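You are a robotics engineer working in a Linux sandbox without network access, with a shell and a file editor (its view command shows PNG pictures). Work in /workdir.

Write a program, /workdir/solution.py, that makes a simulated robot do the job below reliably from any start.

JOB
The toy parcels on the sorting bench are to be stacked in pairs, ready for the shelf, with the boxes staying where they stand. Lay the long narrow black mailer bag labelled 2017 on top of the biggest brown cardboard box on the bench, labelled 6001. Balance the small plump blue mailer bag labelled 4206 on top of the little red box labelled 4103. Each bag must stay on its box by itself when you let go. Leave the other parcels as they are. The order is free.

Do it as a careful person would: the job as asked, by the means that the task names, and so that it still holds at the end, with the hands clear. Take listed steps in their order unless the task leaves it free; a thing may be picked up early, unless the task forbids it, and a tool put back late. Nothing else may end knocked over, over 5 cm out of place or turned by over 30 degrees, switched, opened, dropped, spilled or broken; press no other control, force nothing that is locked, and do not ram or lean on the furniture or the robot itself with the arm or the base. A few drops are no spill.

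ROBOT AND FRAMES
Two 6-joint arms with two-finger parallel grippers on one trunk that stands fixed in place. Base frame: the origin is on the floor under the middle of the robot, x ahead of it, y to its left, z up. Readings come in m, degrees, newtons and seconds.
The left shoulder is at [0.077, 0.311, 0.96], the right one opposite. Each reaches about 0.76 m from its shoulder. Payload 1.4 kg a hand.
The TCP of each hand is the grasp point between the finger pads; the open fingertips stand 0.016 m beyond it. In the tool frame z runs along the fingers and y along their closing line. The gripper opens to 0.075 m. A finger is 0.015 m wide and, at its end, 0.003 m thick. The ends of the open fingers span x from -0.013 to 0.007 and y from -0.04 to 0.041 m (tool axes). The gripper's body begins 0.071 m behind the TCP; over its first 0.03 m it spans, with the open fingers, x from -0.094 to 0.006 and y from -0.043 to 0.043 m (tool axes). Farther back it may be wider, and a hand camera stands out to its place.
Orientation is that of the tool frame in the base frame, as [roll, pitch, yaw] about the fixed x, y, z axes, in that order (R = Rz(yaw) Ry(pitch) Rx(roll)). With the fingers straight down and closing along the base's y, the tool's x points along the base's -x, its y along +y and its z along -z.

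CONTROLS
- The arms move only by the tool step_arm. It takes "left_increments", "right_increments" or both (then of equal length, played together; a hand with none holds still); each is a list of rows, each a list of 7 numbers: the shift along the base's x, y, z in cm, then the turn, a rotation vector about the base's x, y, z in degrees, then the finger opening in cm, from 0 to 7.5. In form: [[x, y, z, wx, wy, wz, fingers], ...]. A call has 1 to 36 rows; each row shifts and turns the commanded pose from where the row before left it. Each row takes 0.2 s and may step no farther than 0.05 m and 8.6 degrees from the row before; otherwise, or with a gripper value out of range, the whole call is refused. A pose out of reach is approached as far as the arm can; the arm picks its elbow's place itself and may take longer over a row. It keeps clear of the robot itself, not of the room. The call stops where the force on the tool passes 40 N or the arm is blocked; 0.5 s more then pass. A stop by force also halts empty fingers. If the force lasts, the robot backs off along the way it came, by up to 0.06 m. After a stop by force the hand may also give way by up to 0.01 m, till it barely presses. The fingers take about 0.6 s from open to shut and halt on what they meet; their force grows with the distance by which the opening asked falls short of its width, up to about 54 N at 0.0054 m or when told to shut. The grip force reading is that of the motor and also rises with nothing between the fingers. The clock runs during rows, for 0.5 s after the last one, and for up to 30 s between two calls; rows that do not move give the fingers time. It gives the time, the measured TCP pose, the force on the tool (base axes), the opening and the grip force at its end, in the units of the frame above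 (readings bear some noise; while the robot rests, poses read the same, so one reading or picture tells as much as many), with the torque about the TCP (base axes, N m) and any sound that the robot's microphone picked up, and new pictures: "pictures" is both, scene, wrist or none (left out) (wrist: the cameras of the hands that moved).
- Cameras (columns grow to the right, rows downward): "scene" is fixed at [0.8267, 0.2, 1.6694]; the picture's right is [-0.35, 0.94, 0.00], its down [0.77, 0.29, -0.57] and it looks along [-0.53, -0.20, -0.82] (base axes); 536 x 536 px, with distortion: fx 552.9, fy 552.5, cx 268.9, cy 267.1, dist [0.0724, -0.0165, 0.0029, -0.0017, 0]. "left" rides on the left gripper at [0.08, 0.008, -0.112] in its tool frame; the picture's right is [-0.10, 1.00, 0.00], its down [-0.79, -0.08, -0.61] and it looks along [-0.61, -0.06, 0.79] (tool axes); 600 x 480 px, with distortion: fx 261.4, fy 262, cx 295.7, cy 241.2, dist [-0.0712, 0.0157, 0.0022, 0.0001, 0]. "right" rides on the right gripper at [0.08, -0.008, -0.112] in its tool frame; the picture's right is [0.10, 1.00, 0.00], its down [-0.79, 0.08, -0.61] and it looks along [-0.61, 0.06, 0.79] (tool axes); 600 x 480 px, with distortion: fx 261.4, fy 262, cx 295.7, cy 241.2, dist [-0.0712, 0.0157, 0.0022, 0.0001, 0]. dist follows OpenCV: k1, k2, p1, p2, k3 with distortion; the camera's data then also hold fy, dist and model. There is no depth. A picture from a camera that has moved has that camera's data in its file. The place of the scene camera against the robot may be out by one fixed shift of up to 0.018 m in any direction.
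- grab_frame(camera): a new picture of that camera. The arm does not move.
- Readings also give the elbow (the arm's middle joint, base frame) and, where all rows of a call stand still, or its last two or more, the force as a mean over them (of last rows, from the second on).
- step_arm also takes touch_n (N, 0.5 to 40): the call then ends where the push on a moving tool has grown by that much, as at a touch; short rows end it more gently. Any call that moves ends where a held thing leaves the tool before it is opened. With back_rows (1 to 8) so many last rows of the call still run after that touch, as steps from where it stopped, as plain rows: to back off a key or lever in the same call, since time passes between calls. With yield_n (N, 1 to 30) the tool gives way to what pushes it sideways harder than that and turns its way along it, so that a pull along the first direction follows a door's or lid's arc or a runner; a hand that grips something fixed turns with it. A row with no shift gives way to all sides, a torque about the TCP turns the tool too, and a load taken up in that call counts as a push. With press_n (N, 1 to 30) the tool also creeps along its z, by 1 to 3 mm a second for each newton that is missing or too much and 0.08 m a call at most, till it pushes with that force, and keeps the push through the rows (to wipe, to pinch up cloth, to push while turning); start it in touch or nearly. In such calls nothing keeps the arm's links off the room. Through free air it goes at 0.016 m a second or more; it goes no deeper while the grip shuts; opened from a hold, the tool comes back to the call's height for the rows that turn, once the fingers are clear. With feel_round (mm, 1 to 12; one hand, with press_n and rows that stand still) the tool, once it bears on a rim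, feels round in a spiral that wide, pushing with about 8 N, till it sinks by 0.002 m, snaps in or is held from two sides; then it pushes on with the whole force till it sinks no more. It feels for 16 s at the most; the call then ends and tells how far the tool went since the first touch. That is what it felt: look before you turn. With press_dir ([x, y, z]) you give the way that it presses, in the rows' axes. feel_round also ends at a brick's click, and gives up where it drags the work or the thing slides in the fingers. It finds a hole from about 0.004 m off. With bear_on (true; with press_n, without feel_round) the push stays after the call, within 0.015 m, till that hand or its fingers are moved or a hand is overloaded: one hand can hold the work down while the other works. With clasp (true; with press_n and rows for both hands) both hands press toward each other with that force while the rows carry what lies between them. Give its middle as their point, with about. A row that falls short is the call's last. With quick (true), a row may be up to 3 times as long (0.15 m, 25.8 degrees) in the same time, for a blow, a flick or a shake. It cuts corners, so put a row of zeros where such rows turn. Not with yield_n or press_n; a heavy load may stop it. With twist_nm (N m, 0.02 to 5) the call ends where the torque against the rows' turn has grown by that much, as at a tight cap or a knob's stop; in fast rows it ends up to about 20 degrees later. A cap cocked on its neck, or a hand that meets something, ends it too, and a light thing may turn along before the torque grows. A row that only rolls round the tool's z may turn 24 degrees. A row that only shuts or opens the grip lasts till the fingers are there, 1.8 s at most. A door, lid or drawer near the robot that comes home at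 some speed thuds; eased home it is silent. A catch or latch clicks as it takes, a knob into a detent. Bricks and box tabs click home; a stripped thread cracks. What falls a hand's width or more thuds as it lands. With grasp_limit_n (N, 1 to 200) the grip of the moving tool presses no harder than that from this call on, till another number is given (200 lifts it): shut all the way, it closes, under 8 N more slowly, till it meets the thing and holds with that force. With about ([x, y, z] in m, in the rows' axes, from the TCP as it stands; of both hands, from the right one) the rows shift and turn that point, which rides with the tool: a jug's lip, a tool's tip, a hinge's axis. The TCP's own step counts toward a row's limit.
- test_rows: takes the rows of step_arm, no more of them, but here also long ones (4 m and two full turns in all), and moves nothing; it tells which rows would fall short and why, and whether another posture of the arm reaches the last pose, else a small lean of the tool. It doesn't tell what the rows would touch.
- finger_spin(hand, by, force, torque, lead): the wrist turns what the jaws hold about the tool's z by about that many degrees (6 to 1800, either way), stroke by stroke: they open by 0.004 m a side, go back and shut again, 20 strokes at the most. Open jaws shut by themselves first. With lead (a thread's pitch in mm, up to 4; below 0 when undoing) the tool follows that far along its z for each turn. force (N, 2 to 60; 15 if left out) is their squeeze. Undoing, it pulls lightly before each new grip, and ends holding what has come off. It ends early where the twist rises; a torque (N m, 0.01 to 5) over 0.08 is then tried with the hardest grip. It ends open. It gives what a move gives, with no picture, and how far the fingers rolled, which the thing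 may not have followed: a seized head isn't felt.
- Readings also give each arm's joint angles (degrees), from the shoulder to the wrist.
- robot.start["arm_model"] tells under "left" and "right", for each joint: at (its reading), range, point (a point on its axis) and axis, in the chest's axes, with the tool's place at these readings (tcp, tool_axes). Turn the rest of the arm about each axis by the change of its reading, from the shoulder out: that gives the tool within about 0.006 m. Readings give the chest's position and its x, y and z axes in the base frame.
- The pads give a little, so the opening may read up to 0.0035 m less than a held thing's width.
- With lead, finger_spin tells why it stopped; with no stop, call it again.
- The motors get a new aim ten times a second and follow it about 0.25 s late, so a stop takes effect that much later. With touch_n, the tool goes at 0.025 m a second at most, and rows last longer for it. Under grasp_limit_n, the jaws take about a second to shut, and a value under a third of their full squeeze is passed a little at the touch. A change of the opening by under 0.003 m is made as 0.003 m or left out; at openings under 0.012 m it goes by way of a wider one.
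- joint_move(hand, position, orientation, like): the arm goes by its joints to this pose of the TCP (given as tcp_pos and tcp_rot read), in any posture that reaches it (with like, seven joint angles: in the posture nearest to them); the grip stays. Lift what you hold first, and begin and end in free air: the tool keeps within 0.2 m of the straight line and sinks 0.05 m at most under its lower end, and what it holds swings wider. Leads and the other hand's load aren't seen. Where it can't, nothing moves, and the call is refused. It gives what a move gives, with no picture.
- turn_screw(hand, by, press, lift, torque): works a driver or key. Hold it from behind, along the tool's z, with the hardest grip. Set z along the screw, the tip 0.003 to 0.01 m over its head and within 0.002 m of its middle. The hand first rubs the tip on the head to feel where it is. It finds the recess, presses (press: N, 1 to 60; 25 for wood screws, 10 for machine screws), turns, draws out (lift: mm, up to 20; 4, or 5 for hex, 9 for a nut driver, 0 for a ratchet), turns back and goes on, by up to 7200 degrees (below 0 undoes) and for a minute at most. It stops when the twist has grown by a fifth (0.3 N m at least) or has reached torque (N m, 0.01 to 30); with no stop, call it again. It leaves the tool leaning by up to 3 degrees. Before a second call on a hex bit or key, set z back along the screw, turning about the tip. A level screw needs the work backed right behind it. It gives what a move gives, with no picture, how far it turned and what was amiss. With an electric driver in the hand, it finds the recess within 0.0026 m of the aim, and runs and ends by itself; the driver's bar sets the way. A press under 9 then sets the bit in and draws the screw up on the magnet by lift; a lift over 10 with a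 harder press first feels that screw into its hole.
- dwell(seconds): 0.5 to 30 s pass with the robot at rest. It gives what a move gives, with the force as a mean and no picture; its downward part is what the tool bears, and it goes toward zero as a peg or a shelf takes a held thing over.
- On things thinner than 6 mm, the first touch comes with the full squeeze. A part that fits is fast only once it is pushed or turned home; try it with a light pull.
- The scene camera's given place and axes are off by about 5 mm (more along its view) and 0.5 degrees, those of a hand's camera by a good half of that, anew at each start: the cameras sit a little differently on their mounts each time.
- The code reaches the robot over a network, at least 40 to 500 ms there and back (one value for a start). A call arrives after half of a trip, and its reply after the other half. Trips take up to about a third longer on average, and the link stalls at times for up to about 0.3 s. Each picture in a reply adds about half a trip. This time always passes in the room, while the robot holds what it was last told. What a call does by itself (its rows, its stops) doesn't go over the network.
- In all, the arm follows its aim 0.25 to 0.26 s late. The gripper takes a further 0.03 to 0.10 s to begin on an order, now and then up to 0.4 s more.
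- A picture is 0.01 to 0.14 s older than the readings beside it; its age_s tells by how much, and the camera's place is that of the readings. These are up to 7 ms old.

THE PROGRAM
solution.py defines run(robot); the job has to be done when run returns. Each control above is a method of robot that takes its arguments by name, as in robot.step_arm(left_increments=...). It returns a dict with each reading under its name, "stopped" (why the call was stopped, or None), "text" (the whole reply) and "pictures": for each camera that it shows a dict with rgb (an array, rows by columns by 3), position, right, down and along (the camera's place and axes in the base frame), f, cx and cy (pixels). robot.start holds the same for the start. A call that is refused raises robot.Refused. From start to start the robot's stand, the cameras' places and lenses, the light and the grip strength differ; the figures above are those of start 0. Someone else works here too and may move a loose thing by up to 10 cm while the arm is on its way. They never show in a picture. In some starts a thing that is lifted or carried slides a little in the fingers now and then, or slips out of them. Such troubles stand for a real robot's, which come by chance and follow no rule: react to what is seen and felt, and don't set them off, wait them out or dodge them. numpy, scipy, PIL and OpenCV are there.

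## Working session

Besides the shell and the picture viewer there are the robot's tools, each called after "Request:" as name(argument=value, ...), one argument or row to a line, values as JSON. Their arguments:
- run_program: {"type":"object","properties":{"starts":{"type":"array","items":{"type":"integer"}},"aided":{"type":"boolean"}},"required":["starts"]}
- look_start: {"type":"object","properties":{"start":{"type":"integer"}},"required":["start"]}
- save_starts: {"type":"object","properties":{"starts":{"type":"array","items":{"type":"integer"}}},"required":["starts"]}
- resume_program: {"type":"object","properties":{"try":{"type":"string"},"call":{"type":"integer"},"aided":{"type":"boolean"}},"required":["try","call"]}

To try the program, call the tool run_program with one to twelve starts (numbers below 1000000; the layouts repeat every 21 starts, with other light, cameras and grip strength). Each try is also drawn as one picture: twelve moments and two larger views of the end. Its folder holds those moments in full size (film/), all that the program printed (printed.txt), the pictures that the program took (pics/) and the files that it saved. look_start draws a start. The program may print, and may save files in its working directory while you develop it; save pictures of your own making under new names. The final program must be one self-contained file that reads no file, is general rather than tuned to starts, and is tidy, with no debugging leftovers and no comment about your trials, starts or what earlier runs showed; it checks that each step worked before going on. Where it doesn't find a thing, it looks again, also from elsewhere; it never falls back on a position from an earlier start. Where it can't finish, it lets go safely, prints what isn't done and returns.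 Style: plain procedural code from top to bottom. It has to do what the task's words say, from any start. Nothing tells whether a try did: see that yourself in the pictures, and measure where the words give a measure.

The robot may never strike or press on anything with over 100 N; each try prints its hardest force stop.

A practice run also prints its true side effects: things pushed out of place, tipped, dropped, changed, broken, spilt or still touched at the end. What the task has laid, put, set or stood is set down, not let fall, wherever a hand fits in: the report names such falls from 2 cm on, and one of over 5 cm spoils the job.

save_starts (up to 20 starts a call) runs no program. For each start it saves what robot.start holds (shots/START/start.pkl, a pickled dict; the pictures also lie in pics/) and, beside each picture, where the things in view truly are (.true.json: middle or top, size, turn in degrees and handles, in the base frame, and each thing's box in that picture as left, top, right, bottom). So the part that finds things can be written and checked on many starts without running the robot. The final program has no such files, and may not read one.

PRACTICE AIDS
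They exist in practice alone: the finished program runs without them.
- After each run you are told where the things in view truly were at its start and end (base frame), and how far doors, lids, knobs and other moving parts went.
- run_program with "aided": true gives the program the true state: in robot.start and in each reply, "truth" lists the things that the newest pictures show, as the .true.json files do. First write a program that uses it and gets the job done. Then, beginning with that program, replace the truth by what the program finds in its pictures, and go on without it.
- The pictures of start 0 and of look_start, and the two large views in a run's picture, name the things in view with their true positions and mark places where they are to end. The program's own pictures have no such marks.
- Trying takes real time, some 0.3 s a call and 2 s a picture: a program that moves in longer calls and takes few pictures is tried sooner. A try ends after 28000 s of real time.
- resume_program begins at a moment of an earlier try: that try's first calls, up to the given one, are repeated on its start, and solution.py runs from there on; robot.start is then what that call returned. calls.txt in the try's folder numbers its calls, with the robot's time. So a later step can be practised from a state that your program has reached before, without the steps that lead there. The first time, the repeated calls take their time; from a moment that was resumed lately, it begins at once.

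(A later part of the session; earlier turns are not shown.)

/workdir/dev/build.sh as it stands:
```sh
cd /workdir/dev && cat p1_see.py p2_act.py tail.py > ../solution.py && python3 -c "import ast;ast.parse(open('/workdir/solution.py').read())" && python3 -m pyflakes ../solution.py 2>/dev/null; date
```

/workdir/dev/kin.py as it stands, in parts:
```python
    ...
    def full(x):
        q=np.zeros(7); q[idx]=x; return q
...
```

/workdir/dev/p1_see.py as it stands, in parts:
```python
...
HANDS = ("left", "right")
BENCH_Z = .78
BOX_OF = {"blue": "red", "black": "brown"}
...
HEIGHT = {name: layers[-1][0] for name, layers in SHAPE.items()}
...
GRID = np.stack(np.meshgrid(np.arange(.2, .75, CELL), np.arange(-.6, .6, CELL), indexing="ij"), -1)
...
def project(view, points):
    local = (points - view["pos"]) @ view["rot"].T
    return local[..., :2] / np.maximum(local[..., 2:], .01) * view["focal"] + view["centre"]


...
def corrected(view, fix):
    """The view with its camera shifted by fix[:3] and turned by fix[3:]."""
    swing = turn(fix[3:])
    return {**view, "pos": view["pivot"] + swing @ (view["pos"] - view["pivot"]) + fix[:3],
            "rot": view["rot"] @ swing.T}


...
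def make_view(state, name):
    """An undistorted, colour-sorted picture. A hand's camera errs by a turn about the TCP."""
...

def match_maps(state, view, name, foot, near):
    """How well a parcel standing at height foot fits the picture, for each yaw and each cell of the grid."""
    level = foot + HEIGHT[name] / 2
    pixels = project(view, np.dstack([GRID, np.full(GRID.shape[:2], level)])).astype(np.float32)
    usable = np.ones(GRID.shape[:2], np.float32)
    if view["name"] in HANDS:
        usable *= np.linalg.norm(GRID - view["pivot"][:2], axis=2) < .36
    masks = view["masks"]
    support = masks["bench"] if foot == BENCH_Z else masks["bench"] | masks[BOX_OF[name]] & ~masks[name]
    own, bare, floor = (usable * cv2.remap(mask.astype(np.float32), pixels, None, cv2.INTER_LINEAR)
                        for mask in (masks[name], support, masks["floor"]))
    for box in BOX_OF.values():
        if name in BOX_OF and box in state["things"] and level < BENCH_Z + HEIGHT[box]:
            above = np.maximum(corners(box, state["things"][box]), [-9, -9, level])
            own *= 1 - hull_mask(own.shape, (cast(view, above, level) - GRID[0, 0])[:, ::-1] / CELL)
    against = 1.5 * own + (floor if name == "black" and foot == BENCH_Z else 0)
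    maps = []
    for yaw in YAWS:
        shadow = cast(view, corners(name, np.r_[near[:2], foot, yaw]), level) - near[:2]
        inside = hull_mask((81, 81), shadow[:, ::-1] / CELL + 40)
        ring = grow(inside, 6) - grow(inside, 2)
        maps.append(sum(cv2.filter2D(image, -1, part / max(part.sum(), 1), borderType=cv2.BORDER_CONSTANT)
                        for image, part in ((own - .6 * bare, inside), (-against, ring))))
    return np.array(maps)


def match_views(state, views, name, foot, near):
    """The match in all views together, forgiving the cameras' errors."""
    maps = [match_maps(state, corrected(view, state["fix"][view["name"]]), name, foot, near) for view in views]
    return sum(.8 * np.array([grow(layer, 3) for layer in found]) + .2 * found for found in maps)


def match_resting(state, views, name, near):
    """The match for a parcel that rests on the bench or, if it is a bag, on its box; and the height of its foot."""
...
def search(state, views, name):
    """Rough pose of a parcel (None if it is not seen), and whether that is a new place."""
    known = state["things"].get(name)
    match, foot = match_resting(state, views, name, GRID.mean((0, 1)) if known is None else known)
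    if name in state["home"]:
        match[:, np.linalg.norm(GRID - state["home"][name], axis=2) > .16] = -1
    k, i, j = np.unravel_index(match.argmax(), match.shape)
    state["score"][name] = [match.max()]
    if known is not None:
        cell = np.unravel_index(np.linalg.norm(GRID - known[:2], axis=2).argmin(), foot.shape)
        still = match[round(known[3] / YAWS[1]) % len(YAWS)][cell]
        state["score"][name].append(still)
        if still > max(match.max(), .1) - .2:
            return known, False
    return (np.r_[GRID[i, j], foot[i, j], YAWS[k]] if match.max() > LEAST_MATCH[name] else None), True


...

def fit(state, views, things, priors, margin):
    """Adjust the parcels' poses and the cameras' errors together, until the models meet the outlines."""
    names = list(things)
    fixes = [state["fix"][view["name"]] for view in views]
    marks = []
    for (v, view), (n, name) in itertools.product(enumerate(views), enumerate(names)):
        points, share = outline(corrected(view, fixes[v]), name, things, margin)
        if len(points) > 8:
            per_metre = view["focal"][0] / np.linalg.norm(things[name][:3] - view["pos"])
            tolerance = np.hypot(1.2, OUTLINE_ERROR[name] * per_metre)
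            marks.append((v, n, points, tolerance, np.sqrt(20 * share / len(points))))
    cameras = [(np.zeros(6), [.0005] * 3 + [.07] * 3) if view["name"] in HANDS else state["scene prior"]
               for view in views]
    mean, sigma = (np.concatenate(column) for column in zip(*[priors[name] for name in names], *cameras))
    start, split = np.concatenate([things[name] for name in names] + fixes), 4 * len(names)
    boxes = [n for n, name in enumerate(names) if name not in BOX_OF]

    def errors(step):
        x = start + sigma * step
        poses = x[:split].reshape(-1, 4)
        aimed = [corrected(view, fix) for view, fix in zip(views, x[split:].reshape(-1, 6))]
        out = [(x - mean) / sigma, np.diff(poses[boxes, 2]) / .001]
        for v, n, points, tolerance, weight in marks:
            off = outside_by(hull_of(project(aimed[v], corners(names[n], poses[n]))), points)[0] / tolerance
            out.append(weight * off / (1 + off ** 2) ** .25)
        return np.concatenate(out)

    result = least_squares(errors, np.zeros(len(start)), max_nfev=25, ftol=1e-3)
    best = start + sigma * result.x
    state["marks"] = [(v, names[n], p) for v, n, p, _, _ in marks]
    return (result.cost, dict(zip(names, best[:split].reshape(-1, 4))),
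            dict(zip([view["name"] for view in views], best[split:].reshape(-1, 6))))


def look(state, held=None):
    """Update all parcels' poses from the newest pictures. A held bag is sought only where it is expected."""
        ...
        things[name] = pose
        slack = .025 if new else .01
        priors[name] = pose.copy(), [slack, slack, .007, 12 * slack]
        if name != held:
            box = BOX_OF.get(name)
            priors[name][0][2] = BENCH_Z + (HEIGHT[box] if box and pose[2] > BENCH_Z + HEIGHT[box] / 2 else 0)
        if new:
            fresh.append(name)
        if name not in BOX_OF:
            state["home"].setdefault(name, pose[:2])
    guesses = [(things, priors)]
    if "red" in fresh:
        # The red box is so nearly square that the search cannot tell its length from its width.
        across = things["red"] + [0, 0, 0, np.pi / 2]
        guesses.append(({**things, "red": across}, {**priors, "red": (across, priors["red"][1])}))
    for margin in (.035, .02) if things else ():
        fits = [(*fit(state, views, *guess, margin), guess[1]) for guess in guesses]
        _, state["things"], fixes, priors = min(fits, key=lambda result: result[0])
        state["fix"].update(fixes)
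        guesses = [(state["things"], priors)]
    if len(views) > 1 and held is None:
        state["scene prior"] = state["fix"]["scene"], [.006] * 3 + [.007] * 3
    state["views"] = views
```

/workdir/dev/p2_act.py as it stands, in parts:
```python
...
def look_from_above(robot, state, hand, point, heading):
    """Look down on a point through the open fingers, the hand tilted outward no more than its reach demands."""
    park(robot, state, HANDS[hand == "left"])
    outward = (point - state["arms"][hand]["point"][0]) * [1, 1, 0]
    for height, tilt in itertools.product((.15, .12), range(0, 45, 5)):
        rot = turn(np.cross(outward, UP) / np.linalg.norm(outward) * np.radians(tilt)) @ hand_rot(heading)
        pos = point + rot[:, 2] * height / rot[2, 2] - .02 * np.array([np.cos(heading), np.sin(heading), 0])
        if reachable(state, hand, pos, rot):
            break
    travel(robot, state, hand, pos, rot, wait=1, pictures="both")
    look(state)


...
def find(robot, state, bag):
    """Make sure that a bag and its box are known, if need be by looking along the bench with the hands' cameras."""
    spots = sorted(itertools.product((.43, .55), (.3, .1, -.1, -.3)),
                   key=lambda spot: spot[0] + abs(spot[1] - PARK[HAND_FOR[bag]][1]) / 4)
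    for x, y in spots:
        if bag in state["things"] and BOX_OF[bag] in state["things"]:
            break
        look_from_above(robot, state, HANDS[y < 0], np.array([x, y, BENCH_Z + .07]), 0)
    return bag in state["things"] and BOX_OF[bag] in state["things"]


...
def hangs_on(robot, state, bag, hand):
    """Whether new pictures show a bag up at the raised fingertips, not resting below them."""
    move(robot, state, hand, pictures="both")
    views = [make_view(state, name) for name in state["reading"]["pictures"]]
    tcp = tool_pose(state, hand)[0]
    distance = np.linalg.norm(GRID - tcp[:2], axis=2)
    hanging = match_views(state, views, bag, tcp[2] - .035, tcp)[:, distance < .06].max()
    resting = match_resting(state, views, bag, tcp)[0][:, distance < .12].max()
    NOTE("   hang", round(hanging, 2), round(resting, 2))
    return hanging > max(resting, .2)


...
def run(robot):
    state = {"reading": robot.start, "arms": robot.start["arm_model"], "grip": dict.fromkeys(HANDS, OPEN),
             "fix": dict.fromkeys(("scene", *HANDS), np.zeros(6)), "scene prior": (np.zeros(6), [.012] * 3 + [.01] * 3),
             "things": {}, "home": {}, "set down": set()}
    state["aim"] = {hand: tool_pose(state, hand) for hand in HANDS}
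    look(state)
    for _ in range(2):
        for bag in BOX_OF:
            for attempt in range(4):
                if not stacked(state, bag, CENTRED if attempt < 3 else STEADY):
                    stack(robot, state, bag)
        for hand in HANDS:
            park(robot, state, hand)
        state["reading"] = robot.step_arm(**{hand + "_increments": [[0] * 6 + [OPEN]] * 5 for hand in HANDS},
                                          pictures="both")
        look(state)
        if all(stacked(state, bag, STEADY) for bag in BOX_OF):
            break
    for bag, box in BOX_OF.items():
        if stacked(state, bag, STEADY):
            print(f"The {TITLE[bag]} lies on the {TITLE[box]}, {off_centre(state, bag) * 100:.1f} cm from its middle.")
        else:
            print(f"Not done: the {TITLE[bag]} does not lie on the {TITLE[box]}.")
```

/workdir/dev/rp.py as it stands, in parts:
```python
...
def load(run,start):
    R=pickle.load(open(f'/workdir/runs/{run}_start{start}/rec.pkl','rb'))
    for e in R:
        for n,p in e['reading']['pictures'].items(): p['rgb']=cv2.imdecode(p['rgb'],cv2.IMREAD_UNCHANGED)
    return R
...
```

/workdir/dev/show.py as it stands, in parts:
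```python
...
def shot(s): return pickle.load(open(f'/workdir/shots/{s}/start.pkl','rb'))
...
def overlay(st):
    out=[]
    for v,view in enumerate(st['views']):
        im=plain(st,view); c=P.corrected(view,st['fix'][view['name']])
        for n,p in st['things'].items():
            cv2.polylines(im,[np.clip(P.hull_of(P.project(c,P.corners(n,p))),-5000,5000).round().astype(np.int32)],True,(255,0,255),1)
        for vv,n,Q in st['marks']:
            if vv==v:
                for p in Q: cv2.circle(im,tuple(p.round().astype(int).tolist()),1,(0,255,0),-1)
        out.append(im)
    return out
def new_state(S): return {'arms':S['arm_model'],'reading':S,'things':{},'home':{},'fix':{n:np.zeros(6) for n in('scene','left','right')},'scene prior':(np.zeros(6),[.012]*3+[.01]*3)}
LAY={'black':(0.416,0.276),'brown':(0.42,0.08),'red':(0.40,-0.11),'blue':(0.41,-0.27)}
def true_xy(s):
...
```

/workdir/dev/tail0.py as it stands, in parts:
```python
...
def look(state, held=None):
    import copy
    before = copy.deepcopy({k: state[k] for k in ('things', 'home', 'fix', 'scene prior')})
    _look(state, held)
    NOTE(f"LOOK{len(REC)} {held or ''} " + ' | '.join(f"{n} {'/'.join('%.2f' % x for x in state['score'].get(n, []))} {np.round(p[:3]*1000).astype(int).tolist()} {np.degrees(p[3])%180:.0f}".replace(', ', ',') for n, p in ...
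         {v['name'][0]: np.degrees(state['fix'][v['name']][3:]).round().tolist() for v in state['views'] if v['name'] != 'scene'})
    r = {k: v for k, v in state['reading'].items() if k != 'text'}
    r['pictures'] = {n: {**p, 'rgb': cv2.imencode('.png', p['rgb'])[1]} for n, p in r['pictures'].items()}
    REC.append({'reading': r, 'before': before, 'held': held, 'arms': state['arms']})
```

View /workdir/pics/a.png

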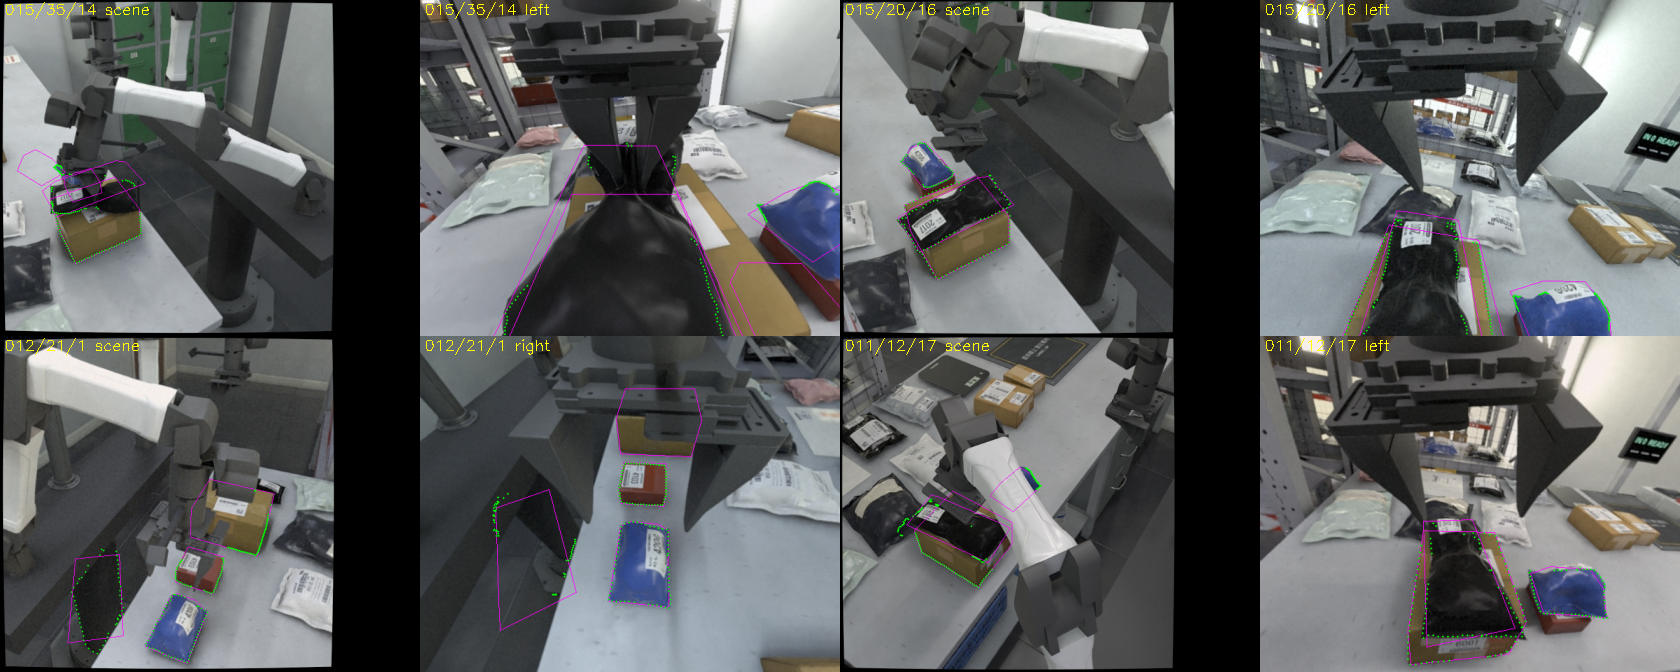

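```bash
cd /workdir/dev; python3 - <<'EOF'
s=open('p1_see.py').read()
s=s.replace('''def match_maps(state, view, name, foot, near):
    """How well a parcel standing at height foot fits the picture, for each yaw and each cell of the grid."""
    level = foot + HEIGHT[name] / 2
    pixels = project(view, np.dstack([GRID, np.full(GRID.shape[:2], level)])).astype(np.float32)
    usable = np.ones(GRID.shape[:2], np.float32)
    if view["name"] in HANDS:
        usable *= np.linalg.norm(GRID - view["pivot"][:2], axis=2) < .36
    masks = view["masks"]
    support = masks["bench"] if foot == BENCH_Z else masks["bench"] | masks[BOX_OF[name]] & ~masks[name]
    own, bare, floor = (usable * cv2.remap(mask.astype(np.float32), pixels, None, cv2.INTER_LINEAR)
                        for mask in (masks[name], support, masks["floor"]))
''','''def distance_from(point):
    return np.linalg.norm(GRID - point[:2], axis=2)


def on_grid(view, masks, level):
    """Masks as they fall on the grid at a height. A hand's camera counts only near the hand."""
    pixels = project(view, np.dstack([GRID, np.full(GRID.shape[:2], level)])).astype(np.float32)
    usable = distance_from(view["pivot"]) < .36 if view["name"] in HANDS else 1
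    return [cv2.remap(mask.astype(np.float32), pixels, None, cv2.INTER_LINEAR) * usable for mask in masks]


def near_edge(view):
    """The x at which the bench begins. Dark things before it are the floor or the robot's stand, not bags."""
    bench = on_grid(view, [view["masks"]["bench"]], BENCH_Z)[0] > .5
    _, labels, stats, _ = cv2.connectedComponentsWithStats(bench.astype(np.uint8))
    return GRID[labels == 1 + stats[1:, cv2.CC_STAT_AREA].argmax(), 0].min()


def match_maps(state, view, name, foot, near):
    """How well a parcel standing at height foot fits the picture, for each yaw and each cell of the grid."""
    level, masks = foot + HEIGHT[name] / 2, view["masks"]
    support = masks["bench"] if foot == BENCH_Z else masks["bench"] | masks[BOX_OF[name]] & ~masks[name]
    own, bare, floor = on_grid(view, (masks[name], support, masks["floor"]), level)
''')
s=s.replace('''    if name in state["home"]:
        match[:, np.linalg.norm(GRID - state["home"][name], axis=2) > .16] = -1
''','''    match[:, GRID[..., 0] < state["edge"]] = -1
    if name in state["last seen"]:
        match[:, distance_from(state["last seen"][name]) > .22] = -1
''')
s=s.replace('np.linalg.norm(GRID - known[:2], axis=2).argmin()','distance_from(known).argmin()')
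a=s.index('def fit(state'); b=s.index('    marks = []')
s=s[:a]+'''def fit(views, fixes, cameras, things, priors, margin):
    """Adjust the parcels' poses and the cameras' errors together, until the models meet the outlines."""
    names = list(things)
'''+s[b:]
s=s.replace('''    cameras = [(np.zeros(6), [.0005] * 3 + [.07] * 3) if view["name"] in HANDS else state["scene prior"]
               for view in views]
''','')
s=s.replace('''    state["marks"] = [(v, names[n], p) for v, n, p, _, _ in marks]
    return (result.cost, dict(zip(names, best[:split].reshape(-1, 4))),
            dict(zip([view["name"] for view in views], best[split:].reshape(-1, 6))))
''','''    MARKS[:] = [(v, names[n], p) for v, n, p, _, _ in marks]
    return result.cost, dict(zip(names, best[:split].reshape(-1, 4))), list(best[split:].reshape(-1, 6))
MARKS = []
''')
s=s.replace('''        if name not in BOX_OF:
            state["home"].setdefault(name, pose[:2])
''','''        state["last seen"][name] = pose
''')
a=s.index('    for margin in (.035, .02) if things')
s=s[:a]+'''    fixes = [state["fix"][view["name"]] for view in views]
    cameras = [(.6 * fix, [.0005] * 3 + [.03 if held else .06] * 3) if view["name"] in HANDS else state["scene prior"]
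               for view, fix in zip(views, fixes)]
    for margin in (.035, .02) if things else ():
        fits = [(*fit(views, fixes, cameras, *guess, margin), guess[1]) for guess in guesses]
        _, state["things"], fixes, priors = min(fits, key=lambda result: result[0])
        guesses = [(state["things"], priors)]
    if held is None:
        state["fix"].update(zip(state["reading"]["pictures"], fixes))
        state["scene prior"] = state["fix"]["scene"], [.006] * 3 + [.007] * 3
    state["views"], state["marks"], state["used"] = views, MARKS[:], fixes
'''
open('p1_see.py','w').write(s)
s=open('p2_act.py').read()
s=s.replace('''    distance = np.linalg.norm(GRID - tcp[:2], axis=2)
    hanging = match_views(state, views, bag, tcp[2] - .035, tcp)[:, distance < .06].max()
    resting = match_resting(state, views, bag, tcp)[0][:, distance < .12].max()
''','''    hanging = match_views(state, views, bag, tcp[2] - .035, tcp)[:, distance_from(tcp) < .06].max()
    resting = match_resting(state, views, bag, tcp)[0][:, distance_from(tcp) < .12].max()
''')
s=s.replace('"home": {}','"last seen": {}').replace('''    look(state)
    for _ in range(2):''','''    state["edge"] = near_edge(make_view(state, "scene"))
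    look(state)
    for _ in range(2):''')
s=s.replace('''            break
        look_from_above(robot, state, HANDS[y < 0]''','''            break
        state["last seen"].pop(bag, None)
        look_from_above(robot, state, HANDS[y < 0]''')
open('p2_act.py','w').write(s)
for f in ('tail.py','tail0.py'):
    s=open(f).read().replace("'home', 'fix'","'last seen', 'edge', 'fix'")
    s=s.replace("{v['name'][0]: np.degrees(state['fix'][v['name']][3:]).round().tolist() for v in state['views'] if v['name'] != 'scene'}","{v['name'][0]: np.degrees(f[3:]).round().tolist() for v, f in zip(state['views'], state['used']) if v['name'] != 'scene'}")
    open(f,'w').write(s)
s=open('show.py').read()
s=s.replace("P.corrected(view,st['fix'][view['name']])","P.corrected(view,st['used'][v])")
s=s.replace("def new_state(S): return {","def new_state(S):\n    st={").replace("'home':{}","'last seen':{}").replace("[.012]*3+[.01]*3)}","[.012]*3+[.01]*3)}\n    st['edge']=P.near_edge(P.make_view(st,'scene')); return st")
open('show.py','w').write(s)
EOF
cat > replay.py <<'EOF'
import sys,glob,pickle,numpy as np,rp,show as S,p1_see as P,cv2
from multiprocessing import Pool
cv2.setNumThreads(1)
def one(d):
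    run,s=d.split('/')[-1].split('_start'); R=rp.load(run,s)
    st=S.new_state({**R[0]['reading'],'arm_model':R[0]['arms']}); out=[]; last=None
    for k,e in enumerate(R):
        st['reading']=e['reading']; B=e['before']['things']
        for bag in {e['held'],last}-{None}:
            st['things'].pop(bag,None)
            if bag in B: st['things'][bag]=B[bag].copy()
        P.look(st,e['held']); last=e['held']
        out.append((e['held'],{n:p.copy() for n,p in st['things'].items()},dict(st['score']),[np.degrees(f[3:]) for v,f in zip(st['views'],st['used']) if v['name']!='scene']))
    return run+'/'+s,st['edge'],out
if __name__=='__main__':
    D=sorted(sum([glob.glob(f'/workdir/runs/{r}_start*') for r in sys.argv[1:]],[]))
    A=Pool(2).map(one,D,1); pickle.dump(A,open('/tmp/replay.pkl','wb'))
    for name,edge,out in A:
        ev=[];prev={};lh=None
        for k,(held,T,sc,fx) in enumerate(out):
            for n in ('brown','red','blue','black'):
                if n not in T: ev.append(f'{k}:{n}-MISS')
                elif n in prev and n not in(held,lh) and np.linalg.norm((T[n]-prev[n])[:3])>.018: ev.append(f'{k}:{n}{((T[n]-prev[n])[:3]*1000).round().astype(int).tolist()}'.replace(' ',''))
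            if np.abs(fx).max()>7: ev.append(f'{k}:fix{np.abs(fx).max():.0f}')
            prev.update(T); lh=held
        print(name,f'{edge:.3f}',' '.join(ev)[:200])
EOF
python3 - <<'EOF'
import show as S
print([ (s%21, round(S.new_state(S.shot(s))['edge'],3)) for s in range(40)])
EOF
export OMP_NUM_THREADS=1 OPENBLAS_NUM_THREADS=1; time python3 replay.py 011 012 015
```

```text
[(0, np.float64(0.28)), (1, np.float64(0.345)), (2, np.float64(0.34)), (3, np.float64(0.225)), (4, np.float64(0.235)), (5, np.float64(0.335)), (6, np.float64(0.28)), (7, np.float64(0.38)), (8, np.float64(0.29)), (9, np.float64(0.3)), (10, np.float64(0.3)), (11, np.float64(0.34)), (12, np.float64(0.3)), (13, np.float64(0.345)), (14, np.float64(0.325)), (15, np.float64(0.32)), (16, np.float64(0.31)), (17, np.float64(0.32)), (18, np.float64(0.33)), (19, np.float64(0.32)), (20, np.float64(0.3)), (0, np.float64(0.29)), (1, np.float64(0.395)), (2, np.float64(0.33)), (3, np.float64(0.28)), (4, np.float64(0.395)), (5, np.float64(0.29)), (6, np.float64(0.295)), (7, np.float64(0.39)), (8, np.float64(0.295)), (9, np.float64(0.275)), (10, np.float64(0.39)), (11, np.float64(0.32)), (12, np.float64(0.375)), (13, np.float64(0.34)), (14, np.float64(0.295)), (15, np.float64(0.34)), (16, np.float64(0.32)), (17, np.float64(0.33)), (18, np.float64(0.335))]
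011/0 0.280 2:blue[-63,-23,1]
011/1 0.345 
011/10 0.300 2:blue[-52,-50,1] 10:fix8 11:fix7
011/11 0.340 
011/12 0.300 2:blue[59,-16,0]
011/13 0.345 2:blue[-57,32,0]
011/14 0.325 0:black-MISS 1:black-MISS 2:blue[30,49,0] 2:black-MISS 3:black-MISS 4:black-MISS 5:black-MISS 6:black-MISS 7:black-MISS 8:black-MISS 9:black-MISS 17:blue[3,-16,16]
011/15 0.320 2:blue[61,-66,0]
011/3 0.225 9:black[20,-54,5] 9:fix8 11:fix7 12:fix10 13:fix8 14:fix9
011/7 0.380 
011/8 0.290 
011/9 0.300 
012/16 0.310 2:blue[27,-61,-2] 13:black[-9,29,-7]
012/17 0.320 
012/18 0.330 0:black-MISS 1:black-MISS 2:black-MISS 3:black-MISS 4:black-MISS 5:black-MISS 6:black-MISS 7:black-MISS 10:black[-8,-200,94] 11:black-MISS 12:black-MISS 13:black-MISS 14:black-MISS
012/19 0.320 5:red[-13,-95,1]
012/20 0.300 9:black[12,30,5] 20:black[75,-63,11] 21:black-MISS 22:black-MISS 23:black-MISS 24:black-MISS 25:black-MISS 26:black-MISS 27:black-MISS 28:black-MISS 29:black-MISS 30:black-MISS 31:black-MISS 32:black-
012/21 0.290 13:black[5,-169,98]
012/22 0.395 
012/23 0.330 
012/24 0.280 2:blue[55,-40,5] 10:fix8 11:fix8 12:fix9 13:fix8 14:fix8
012/25 0.395 2:blue[-26,-50,0]
012/26 0.290 
012/27 0.295 9:black[-20,62,0]
015/20 0.300 16:brown[-6,-7,-22] 16:red[-1,-1,-21] 16:fix10
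015/28 0.390 
015/29 0.295 
015/30 0.275 
015/31 0.390 2:blue[60,-38,0] 10:fix9 11:fix9 13:fix7 18:fix7
015/32 0.320 17:blue[14,-1,11]
015/33 0.375 
015/34 0.340 
015/35 0.295 14:brown[-7,-37,-2] 14:red[15,50,-2] 14:blue[55,-37,-4] 15:brown[12,18,2] 15:blue[-55,36,9] 16:brown[-11,28,-3] 16:red[-8,-39,-3] 16:blue[9,22,-9]
015/36 0.340 2:blue[-64,26,3]
015/37 0.320 2:blue[13,-79,1]
015/38 0.330 
real	5m12.258s
user	10m17.514s
sys	0m1.271s
```

```bash
cd /workdir; ls; ls dev runs | head -120; wc dev/p1_see.py dev/p2_act.py dev/tail.py
```

```text
dev
pics
runs
shots
solution.py
start0
dev:
base.py
brief.py
build.sh
cal.pkl
cal.py
cal2.py
e1.py
e2.py
e3.py
e4.py
e5.py
e6.py
e7.py
e8.py
e9.py
gstat.py
kin.py
lib0.py
log.py
mont.py
motion.py
p1_see.py
p2_act.py
p2_v1.py
reach.py
replay.py
rp.py
scan.py
scenes.py
show.py
t1.py
t2.py
t3.py
t4.py
t5.py
t6.py
tail.py
tail0.py
vis.py

runs:
002_start0
003_start0
004_start2
005_start0
005_start1
005_start10
005_start14
005_start3
005_start5
006_start1
006_start2
006_start3
006_start4
006_start6
006_start8
007_start0
007_start1
007_start11
007_start13
007_start16
007_start2
007_start3
007_start5
007_start6
007_start7
007_start8
007_start9
008_start0
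008_start1
008_start11
008_start13
008_start16
008_start2
008_start3
008_start5
008_start6
008_start7
008_start8
008_start9
010_start0
010_start1
010_start2
010_start4
010_start5
010_start6
011_start0
011_start1
011_start10
011_start11
011_start12
011_start13
011_start14
011_start15
011_start3
011_start7
011_start8
011_start9
012_start16
012_start17
012_start18
012_start19
012_start20
012_start21
012_start22
012_start23
012_start24
012_start25
012_start26
012_start27
013_start0
013_start16
013_start18
013_start2
013_start3
013_start5
013_start6
013_start8
014_start0
  384  2388 18780 dev/p1_see.py
  383  2389 18895 dev/p2_act.py
   27   166  1471 dev/tail.py
  794  4943 39146 total
```

```bash
cd /workdir/dev; cat p1_see.py
```

```text
"""Stack two mailer bags on their boxes: the blue one on the red box, the black one on the big brown box."""
import itertools
import re

import cv2
import numpy as np
from scipy.optimize import least_squares
from scipy.spatial.transform import Rotation

UP = np.array([0.0, 0.0, 1.0])
HANDS = ("left", "right")
BENCH_Z = .78
BOX_OF = {"blue": "red", "black": "brown"}
TITLE = {"blue": "blue bag 4206", "black": "black bag 2017", "red": "red box 4103", "brown": "brown box 6001"}

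# Each parcel is the convex hull of level rectangles: (height, length, width) in m.
SHAPE = {
    "blue": ((0, .06, .045), (.017, .118, .084), (.068, .08, .04), (.077, .035, .023)),
    "black": ((0, .19, .07), (.009, .223, .105), (.033, .16, .08)),
    "red": ((0, .088, .078), (.042, .088, .078)),
    "brown": ((0, .179, .148), (.095, .179, .148)),
}
HEIGHT = {name: layers[-1][0] for name, layers in SHAPE.items()}
FOOTPRINT = {name: np.max(layers, 0)[1:] for name, layers in SHAPE.items()}
OUTLINE_ERROR = {"blue": .003, "black": .006, "red": .0015, "brown": .0015}
LEAST_MATCH = {"blue": .2, "black": .35, "red": .2, "brown": .2}

# The part of the bench that is searched.
CELL = .005
GRID = np.stack(np.meshgrid(np.arange(.2, .75, CELL), np.arange(-.6, .6, CELL), indexing="ij"), -1)
YAWS = np.radians(np.arange(0, 180, 15))

# Handling. Finger openings are in cm, all else in m.
OPEN = 7.5
NARROWEST = 1.25
FIRM = 4.0
PARK = {"left": np.array([.26, .44, 1.01]), "right": np.array([.26, -.36, 1.01])}
TRAVEL_Z = .95
HAND_FOR = {"blue": "right", "black": "left"}
SIDE_COST = {"blue": 1.5, "black": 3}
GRIP_HEIGHT = {"blue": .034, "black": .006}
GRIP_WIDTHS = {"blue": (2.5,), "black": (1.8, 2.2)}
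RELEASE = {"blue": (OPEN, OPEN, OPEN), "black": (4, 4.5, 5.5)}
HOVER = {"blue": .075, "black": .075}
SAG = {"blue": .003, "black": .024}
CARRY = {"blue": .035, "black": .07}
RISE = .06
PLAY = {"blue": .009, "black": .016}
CENTRED = {"blue": .018, "black": .035}
STEADY = {"blue": .03, "black": .055}


# ---------------------------------------------------------------- geometry

def turn(vector):
    return cv2.Rodrigues(np.asarray(vector, float))[0]


def turn_of(matrix):
    return Rotation.from_matrix(matrix).as_rotvec()


def tool_pose(state, hand):
    reading = state["reading"]
    return (np.array(reading[hand + "_tcp_pos"], float),
            Rotation.from_euler("xyz", reading[hand + "_tcp_rot"], degrees=True).as_matrix())


def arm_chain(state, hand, angles):
    """Joint places, joint axes and tool pose of an arm at the given joint angles."""
    model = state["arms"][hand]
    rot = np.array(state["reading"]["chest axes"], float).T
    shift = np.array(state["reading"]["chest position"], float)
    points, axes = [], []
    for at, point, axis, angle in zip(model["at"], model["point"], model["axis"], angles):
        points.append(rot @ point + shift)
        axes.append(rot @ axis)
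        step = turn(np.multiply(axis, np.radians(angle - at)))
        shift = shift + rot @ (point - step @ point)
        rot = rot @ step
    return np.array(points), np.array(axes), rot @ model["tcp"] + shift, rot @ np.array(model["tool_axes"]).T


def block(xs, ys, zs):
    return np.array(list(itertools.product(xs, ys, zs)), float)


def hand_parts(opening):
    """Convex parts of a hand in its tool frame: both fingers, their slides, the body and, last, the camera."""
    gap = opening / 2
    finger = np.r_[block((-.013, .007), (gap, gap + .003), (.016,)), block((-.035, .004), (gap, gap + .028), (-.06,))]
    return [finger, finger * [1, -1, 1],
            block((-.04, .004), (-gap - .028, gap + .028), (-.06, -.072)),
            block((-.095, .008), (-.045, .045), (-.066, -.17)),
            block((0, .1), (-.02, .02), (-.095, -.13))]


def corners(name, pose):
    """Vertices of a parcel at pose = (x, y, height of its foot, yaw)."""
    local = np.array([(a * length / 2, b * width / 2, z) for z, length, width in SHAPE[name]
                      for a in (-1, 1) for b in (-1, 1)])
    return local @ turn(UP * pose[3]).T + pose[:3]


def beyond(name, pose, points):
    """How far points lie outside a parcel's footprint, seen from above (below 0: inside)."""
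    local = (points[..., :2] - pose[:2]) @ turn(UP * pose[3])[:2, :2]
    return np.max(np.abs(local) - FOOTPRINT[name] / 2, axis=-1)


# ---------------------------------------------------------------- pictures

def project(view, points):
    local = (points - view["pos"]) @ view["rot"].T
    return local[..., :2] / np.maximum(local[..., 2:], .01) * view["focal"] + view["centre"]


def cast(view, points, level):
    """Where the camera's rays through points meet a level plane."""
    rays = points - view["pos"]
    return (view["pos"] + rays * (level - view["pos"][2]) / np.minimum(rays[:, 2:], -.03))[:, :2]


def hull_of(pixels):
    return pixels[cv2.convexHull(pixels.astype(np.float32), returnPoints=False)[:, 0]]


def hull_mask(shape, pixels):
    mask = np.zeros(shape, np.uint8)
    cv2.fillConvexPoly(mask, hull_of(np.clip(pixels, -9000, 9000)).round().astype(np.int32), 1)
    return mask


def grow(mask, radius):
    return cv2.dilate(mask, cv2.getStructuringElement(cv2.MORPH_ELLIPSE, (2 * radius + 1, 2 * radius + 1)))


def corrected(view, fix):
    """The view with its camera shifted by fix[:3] and turned by fix[3:]."""
    swing = turn(fix[3:])
    return {**view, "pos": view["pivot"] + swing @ (view["pos"] - view["pivot"]) + fix[:3],
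            "rot": view["rot"] @ swing.T}


def robot_mask(state, view, shape):
    """Pixels that the robot's arms and hands may cover."""
    parts = []
    for hand in HANDS:
        tcp, axes = tool_pose(state, hand)
        own = [tcp + part @ axes.T for part in hand_parts(state["reading"][hand + "_opening"])]
        if view["name"] == hand:
            parts += own[:-1]
        elif view["name"] == "scene":
            joints = arm_chain(state, hand, state["reading"][hand + "_joint angles"])[0]
            ball = np.r_[.046 * np.eye(3), -.046 * np.eye(3), block(*[(-.027, .027)] * 3)]
            parts += own + [np.r_[a + ball, b + ball] for a, b in zip(joints[2:], joints[3:])]
    seen_from = corrected(view, state["fix"]["scene"]) if view["name"] == "scene" else view
    return grow(np.max([hull_mask(shape, project(seen_from, part)) for part in parts], 0), 5) > 0


def colour_masks(rgb, seen):
    """Sort pixels by colour, taking the bench as white. Labels and glints inside a parcel count as the parcel."""
    grey = rgb[seen & (rgb.max(2) <= 1.3 * rgb.min(2))]
    level = grey.mean(1)
    white = np.median(grey[level >= .7 * np.percentile(level, 95)], 0)
    r, g, b = np.moveaxis(rgb / np.maximum(white, 1), 2, 0)
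    high, low = np.maximum(np.maximum(r, g), b), np.minimum(np.minimum(r, g), b)
    masks = {"blue": (b > 1.35 * r) & (b > 1.2 * g) & (b - r > .12),
             "red": (r > 1.25 * g) & (r - g > 2 * np.abs(g - b)) & (r - g > .08),
             "brown": (r > 1.06 * g) & (g > 1.17 * b) & (r - g <= 2 * (g - b)) & (r - b > .08),
             "black": high < .15}
    for name, mask in masks.items():
        mask = (mask & seen).astype(np.uint8)
        cv2.drawContours(mask, cv2.findContours(mask, cv2.RETR_EXTERNAL, cv2.CHAIN_APPROX_SIMPLE)[0], -1, 1, -1)
        masks[name] = (mask > 0) & seen
    rest = seen & ~np.any(list(masks.values()), 0)
    return {**masks, "bench": rest & (low > .42) & (high < 1.25 * low), "floor": rest & (high < .4)}


def make_view(state, name):
    """An undistorted, colour-sorted picture. A hand's camera errs by a turn about the TCP."""
    picture = state["reading"]["pictures"][name]
    fx, fy, cx, cy = picture["f"], picture.get("fy", picture["f"]), picture["cx"], picture["cy"]
    view = {"name": name, "pos": np.array(picture["position"], float), "focal": np.array([fx, fy]),
            "rot": np.array([picture["right"], picture["down"], picture["along"]], float), "centre": np.array([cx, cy])}
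    view["pivot"] = tool_pose(state, name)[0] if name in HANDS else view["pos"]
    lens, dist = np.array([[fx, 0, cx], [0, fy, cy], [0, 0, 1]]), np.array(picture.get("dist", np.zeros(5)), float)
    rgb = cv2.undistort(cv2.GaussianBlur(picture["rgb"].astype(np.float32), (0, 0), .8), lens, dist)
    covered = cv2.undistort(np.ones(rgb.shape[:2], np.float32), lens, dist) > .99
    view["seen"] = covered & ~robot_mask(state, view, covered.shape)
    view["masks"] = colour_masks(rgb, view["seen"])
    return view


# ---------------------------------------------------------------- finding parcels

def distance_from(point):
    return np.linalg.norm(GRID - point[:2], axis=2)


def on_grid(view, masks, level):
    """Masks as they fall on the grid at a height. A hand's camera counts only near the hand."""
    pixels = project(view, np.dstack([GRID, np.full(GRID.shape[:2], level)])).astype(np.float32)
    usable = distance_from(view["pivot"]) < .36 if view["name"] in HANDS else 1
    return [cv2.remap(mask.astype(np.float32), pixels, None, cv2.INTER_LINEAR) * usable for mask in masks]


def near_edge(view):
    """The x at which the bench begins. Dark things before it are the floor or the robot's stand, not bags."""
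    bench = on_grid(view, [view["masks"]["bench"]], BENCH_Z)[0] > .5
    _, labels, stats, _ = cv2.connectedComponentsWithStats(bench.astype(np.uint8))
    return GRID[labels == 1 + stats[1:, cv2.CC_STAT_AREA].argmax(), 0].min()


def match_maps(state, view, name, foot, near):
    """How well a parcel standing at height foot fits the picture, for each yaw and each cell of the grid."""
    level, masks = foot + HEIGHT[name] / 2, view["masks"]
    support = masks["bench"] if foot == BENCH_Z else masks["bench"] | masks[BOX_OF[name]] & ~masks[name]
    own, bare, floor = on_grid(view, (masks[name], support, masks["floor"]), level)
    for box in BOX_OF.values():
        if name in BOX_OF and box in state["things"] and level < BENCH_Z + HEIGHT[box]:
            above = np.maximum(corners(box, state["things"][box]), [-9, -9, level])
            own *= 1 - hull_mask(own.shape, (cast(view, above, level) - GRID[0, 0])[:, ::-1] / CELL)
    against = 1.5 * own + (floor if name == "black" and foot == BENCH_Z else 0)
    maps = []
    for yaw in YAWS:
        shadow = cast(view, corners(name, np.r_[near[:2], foot, yaw]), level) - near[:2]
        inside = hull_mask((81, 81), shadow[:, ::-1] / CELL + 40)
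        ring = grow(inside, 6) - grow(inside, 2)
        maps.append(sum(cv2.filter2D(image, -1, part / max(part.sum(), 1), borderType=cv2.BORDER_CONSTANT)
                        for image, part in ((own - .6 * bare, inside), (-against, ring))))
    return np.array(maps)


def match_views(state, views, name, foot, near):
    """The match in all views together, forgiving the cameras' errors."""
    maps = [match_maps(state, corrected(view, state["fix"][view["name"]]), name, foot, near) for view in views]
    return sum(.8 * np.array([grow(layer, 3) for layer in found]) + .2 * found for found in maps)


def match_resting(state, views, name, near):
    """The match for a parcel that rests on the bench or, if it is a bag, on its box; and the height of its foot."""
    match, foot = match_views(state, views, name, BENCH_Z, near), np.full(GRID.shape[:2], BENCH_Z)
    box = BOX_OF.get(name)
    if box in state["things"]:
        place, top = state["things"][box], BENCH_Z + HEIGHT[box]
        on_top = beyond(box, place, GRID) < .005
        match, foot = np.where(on_top, match_views(state, views, name, top, place), match), np.where(on_top, top, foot)
    return match, foot


def search(state, views, name):
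    """Rough pose of a parcel (None if it is not seen), and whether that is a new place."""
    known = state["things"].get(name)
    match, foot = match_resting(state, views, name, GRID.mean((0, 1)) if known is None else known)
    match[:, GRID[..., 0] < state["edge"]] = -1
    if name in state["last seen"]:
        match[:, distance_from(state["last seen"][name]) > .22] = -1
    k, i, j = np.unravel_index(match.argmax(), match.shape)
    state["score"][name] = [match.max()]
    if known is not None:
        cell = np.unravel_index(distance_from(known).argmin(), foot.shape)
        still = match[round(known[3] / YAWS[1]) % len(YAWS)][cell]
        state["score"][name].append(still)
        if still > max(match.max(), .1) - .2:
            return known, False
    return (np.r_[GRID[i, j], foot[i, j], YAWS[k]] if match.max() > LEAST_MATCH[name] else None), True


def outside_by(hull, pixels):
    """Signed distance of pixels from a convex polygon, and the normals of the nearest sides."""
    sides = np.roll(hull, -1, 0) - hull
    normals = sides[:, ::-1] * [1, -1] / np.maximum(np.linalg.norm(sides, axis=1, keepdims=True), 1e-9)
    distance = pixels @ normals.T - (hull * normals).sum(1)
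    return distance.max(1), normals[distance.argmax(1)]


def hidden_mask(view, name, things):
    """Pixels where a parcel may go on behind the robot, another parcel or the picture's edge."""
    hidden = ~view["seen"] | view["masks"][name]
    pose = things[name]
    for other, place in things.items():
        if abs(place[2] - pose[2]) > .025 and np.linalg.norm(place[:2] - pose[:2]) < FOOTPRINT[other][0]:
            in_front = place[2] > pose[2]
        else:
            in_front = np.linalg.norm(place[:2] - view["pos"][:2]) < np.linalg.norm(pose[:2] - view["pos"][:2])
        if in_front:
            cover = hull_mask(hidden.shape, project(view, corners(other, place)))
            hidden |= grow(cover | view["masks"][other], 2) > 0
    return hidden


def outline(view, name, things, margin):
    """Pixels on a parcel's free outline within margin of where it is expected, and the share of it that they cover."""
    pose, shape = things[name], view["seen"].shape
    depth = (pose[:3] + UP * HEIGHT[name] / 2 - view["pos"]) @ view["rot"][2]
    if depth < .05 or (view["name"] in HANDS and np.linalg.norm(pose[:2] - view["pivot"][:2]) > .33):
        return [], 0
    per_metre = view["focal"][0] / depth
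    expected = hull_of(project(view, corners(name, pose)))
    area = hull_mask(shape, expected)
    around = cv2.distanceTransform(1 - area, cv2.DIST_L2, 3) < margin * per_metre
    count, labels, stats, _ = cv2.connectedComponentsWithStats((view["masks"][name] & around).astype(np.uint8))
    within = np.bincount(labels[area > 0], minlength=count)
    own = ((within > .4 * stats[:, cv2.CC_STAT_AREA]) & (within > 12))[labels] & (labels > 0)
    if own.sum() < 40:
        return [], 0
    edge = np.concatenate(cv2.findContours(own.astype(np.uint8), cv2.RETR_EXTERNAL, cv2.CHAIN_APPROX_NONE)[0])[:, 0]
    distance, normals = outside_by(hull_of(edge), edge)
    good = distance > -max(1.5, OUTLINE_ERROR[name] * per_metre)
    hidden = np.pad(hidden_mask(view, name, things), 6, constant_values=True)
    for step in (3, 5):
        u, v = (edge + step * normals + 6).round().astype(int).T
        good &= ~hidden[v, u]
    points = (edge + .5 * normals)[good]
    return points[::len(points) // 60 + 1], min(len(points) / cv2.arcLength(expected.astype(np.float32), True), 1)


def fit(views, fixes, cameras, things, priors, margin):
    """Adjust the parcels' poses and the cameras' errors together, until the models meet the outlines."""
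    names = list(things)
    marks = []
    for (v, view), (n, name) in itertools.product(enumerate(views), enumerate(names)):
        points, share = outline(corrected(view, fixes[v]), name, things, margin)
        if len(points) > 8:
            per_metre = view["focal"][0] / np.linalg.norm(things[name][:3] - view["pos"])
            tolerance = np.hypot(1.2, OUTLINE_ERROR[name] * per_metre)
            marks.append((v, n, points, tolerance, np.sqrt(20 * share / len(points))))
    mean, sigma = (np.concatenate(column) for column in zip(*[priors[name] for name in names], *cameras))
    start, split = np.concatenate([things[name] for name in names] + fixes), 4 * len(names)
    boxes = [n for n, name in enumerate(names) if name not in BOX_OF]

    def errors(step):
        x = start + sigma * step
        poses = x[:split].reshape(-1, 4)
        aimed = [corrected(view, fix) for view, fix in zip(views, x[split:].reshape(-1, 6))]
        out = [(x - mean) / sigma, np.diff(poses[boxes, 2]) / .001]
        for v, n, points, tolerance, weight in marks:
            off = outside_by(hull_of(project(aimed[v], corners(names[n], poses[n]))), points)[0] / tolerance
            out.append(weight * off / (1 + off ** 2) ** .25)
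        return np.concatenate(out)

    result = least_squares(errors, np.zeros(len(start)), max_nfev=25, ftol=1e-3)
    best = start + sigma * result.x
    MARKS[:] = [(v, names[n], p) for v, n, p, _, _ in marks]
    return result.cost, dict(zip(names, best[:split].reshape(-1, 4))), list(best[split:].reshape(-1, 6))
MARKS = []


def look(state, held=None):
    """Update all parcels' poses from the newest pictures. A held bag is sought only where it is expected."""
    views = [make_view(state, name) for name in state["reading"]["pictures"]]
    things, priors, fresh = state["things"], {}, []
    state["score"] = {}
    for name in ("brown", "red", "blue", "black"):
        pose, new = (things[name], False) if name == held else search(state, views, name)
        things.pop(name, None)
        if pose is None:
            continue
        things[name] = pose
        slack = .025 if new else .01
        priors[name] = pose.copy(), [slack, slack, .007, 12 * slack]
        if name != held:
            box = BOX_OF.get(name)
            priors[name][0][2] = BENCH_Z + (HEIGHT[box] if box and pose[2] > BENCH_Z + HEIGHT[box] / 2 else 0)
        if new:
            fresh.append(name)
        state["last seen"][name] = pose
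    guesses = [(things, priors)]
    if "red" in fresh:
        # The red box is so nearly square that the search cannot tell its length from its width.
        across = things["red"] + [0, 0, 0, np.pi / 2]
        guesses.append(({**things, "red": across}, {**priors, "red": (across, priors["red"][1])}))
    fixes = [state["fix"][view["name"]] for view in views]
    cameras = [(.6 * fix, [.0005] * 3 + [.03 if held else .06] * 3) if view["name"] in HANDS else state["scene prior"]
               for view, fix in zip(views, fixes)]
    for margin in (.035, .02) if things else ():
        fits = [(*fit(views, fixes, cameras, *guess, margin), guess[1]) for guess in guesses]
        _, state["things"], fixes, priors = min(fits, key=lambda result: result[0])
        guesses = [(state["things"], priors)]
    if held is None:
        state["fix"].update(zip(state["reading"]["pictures"], fixes))
        state["scene prior"] = state["fix"]["scene"], [.006] * 3 + [.007] * 3
    state["views"], state["marks"], state["used"] = views, MARKS[:], fixes
```

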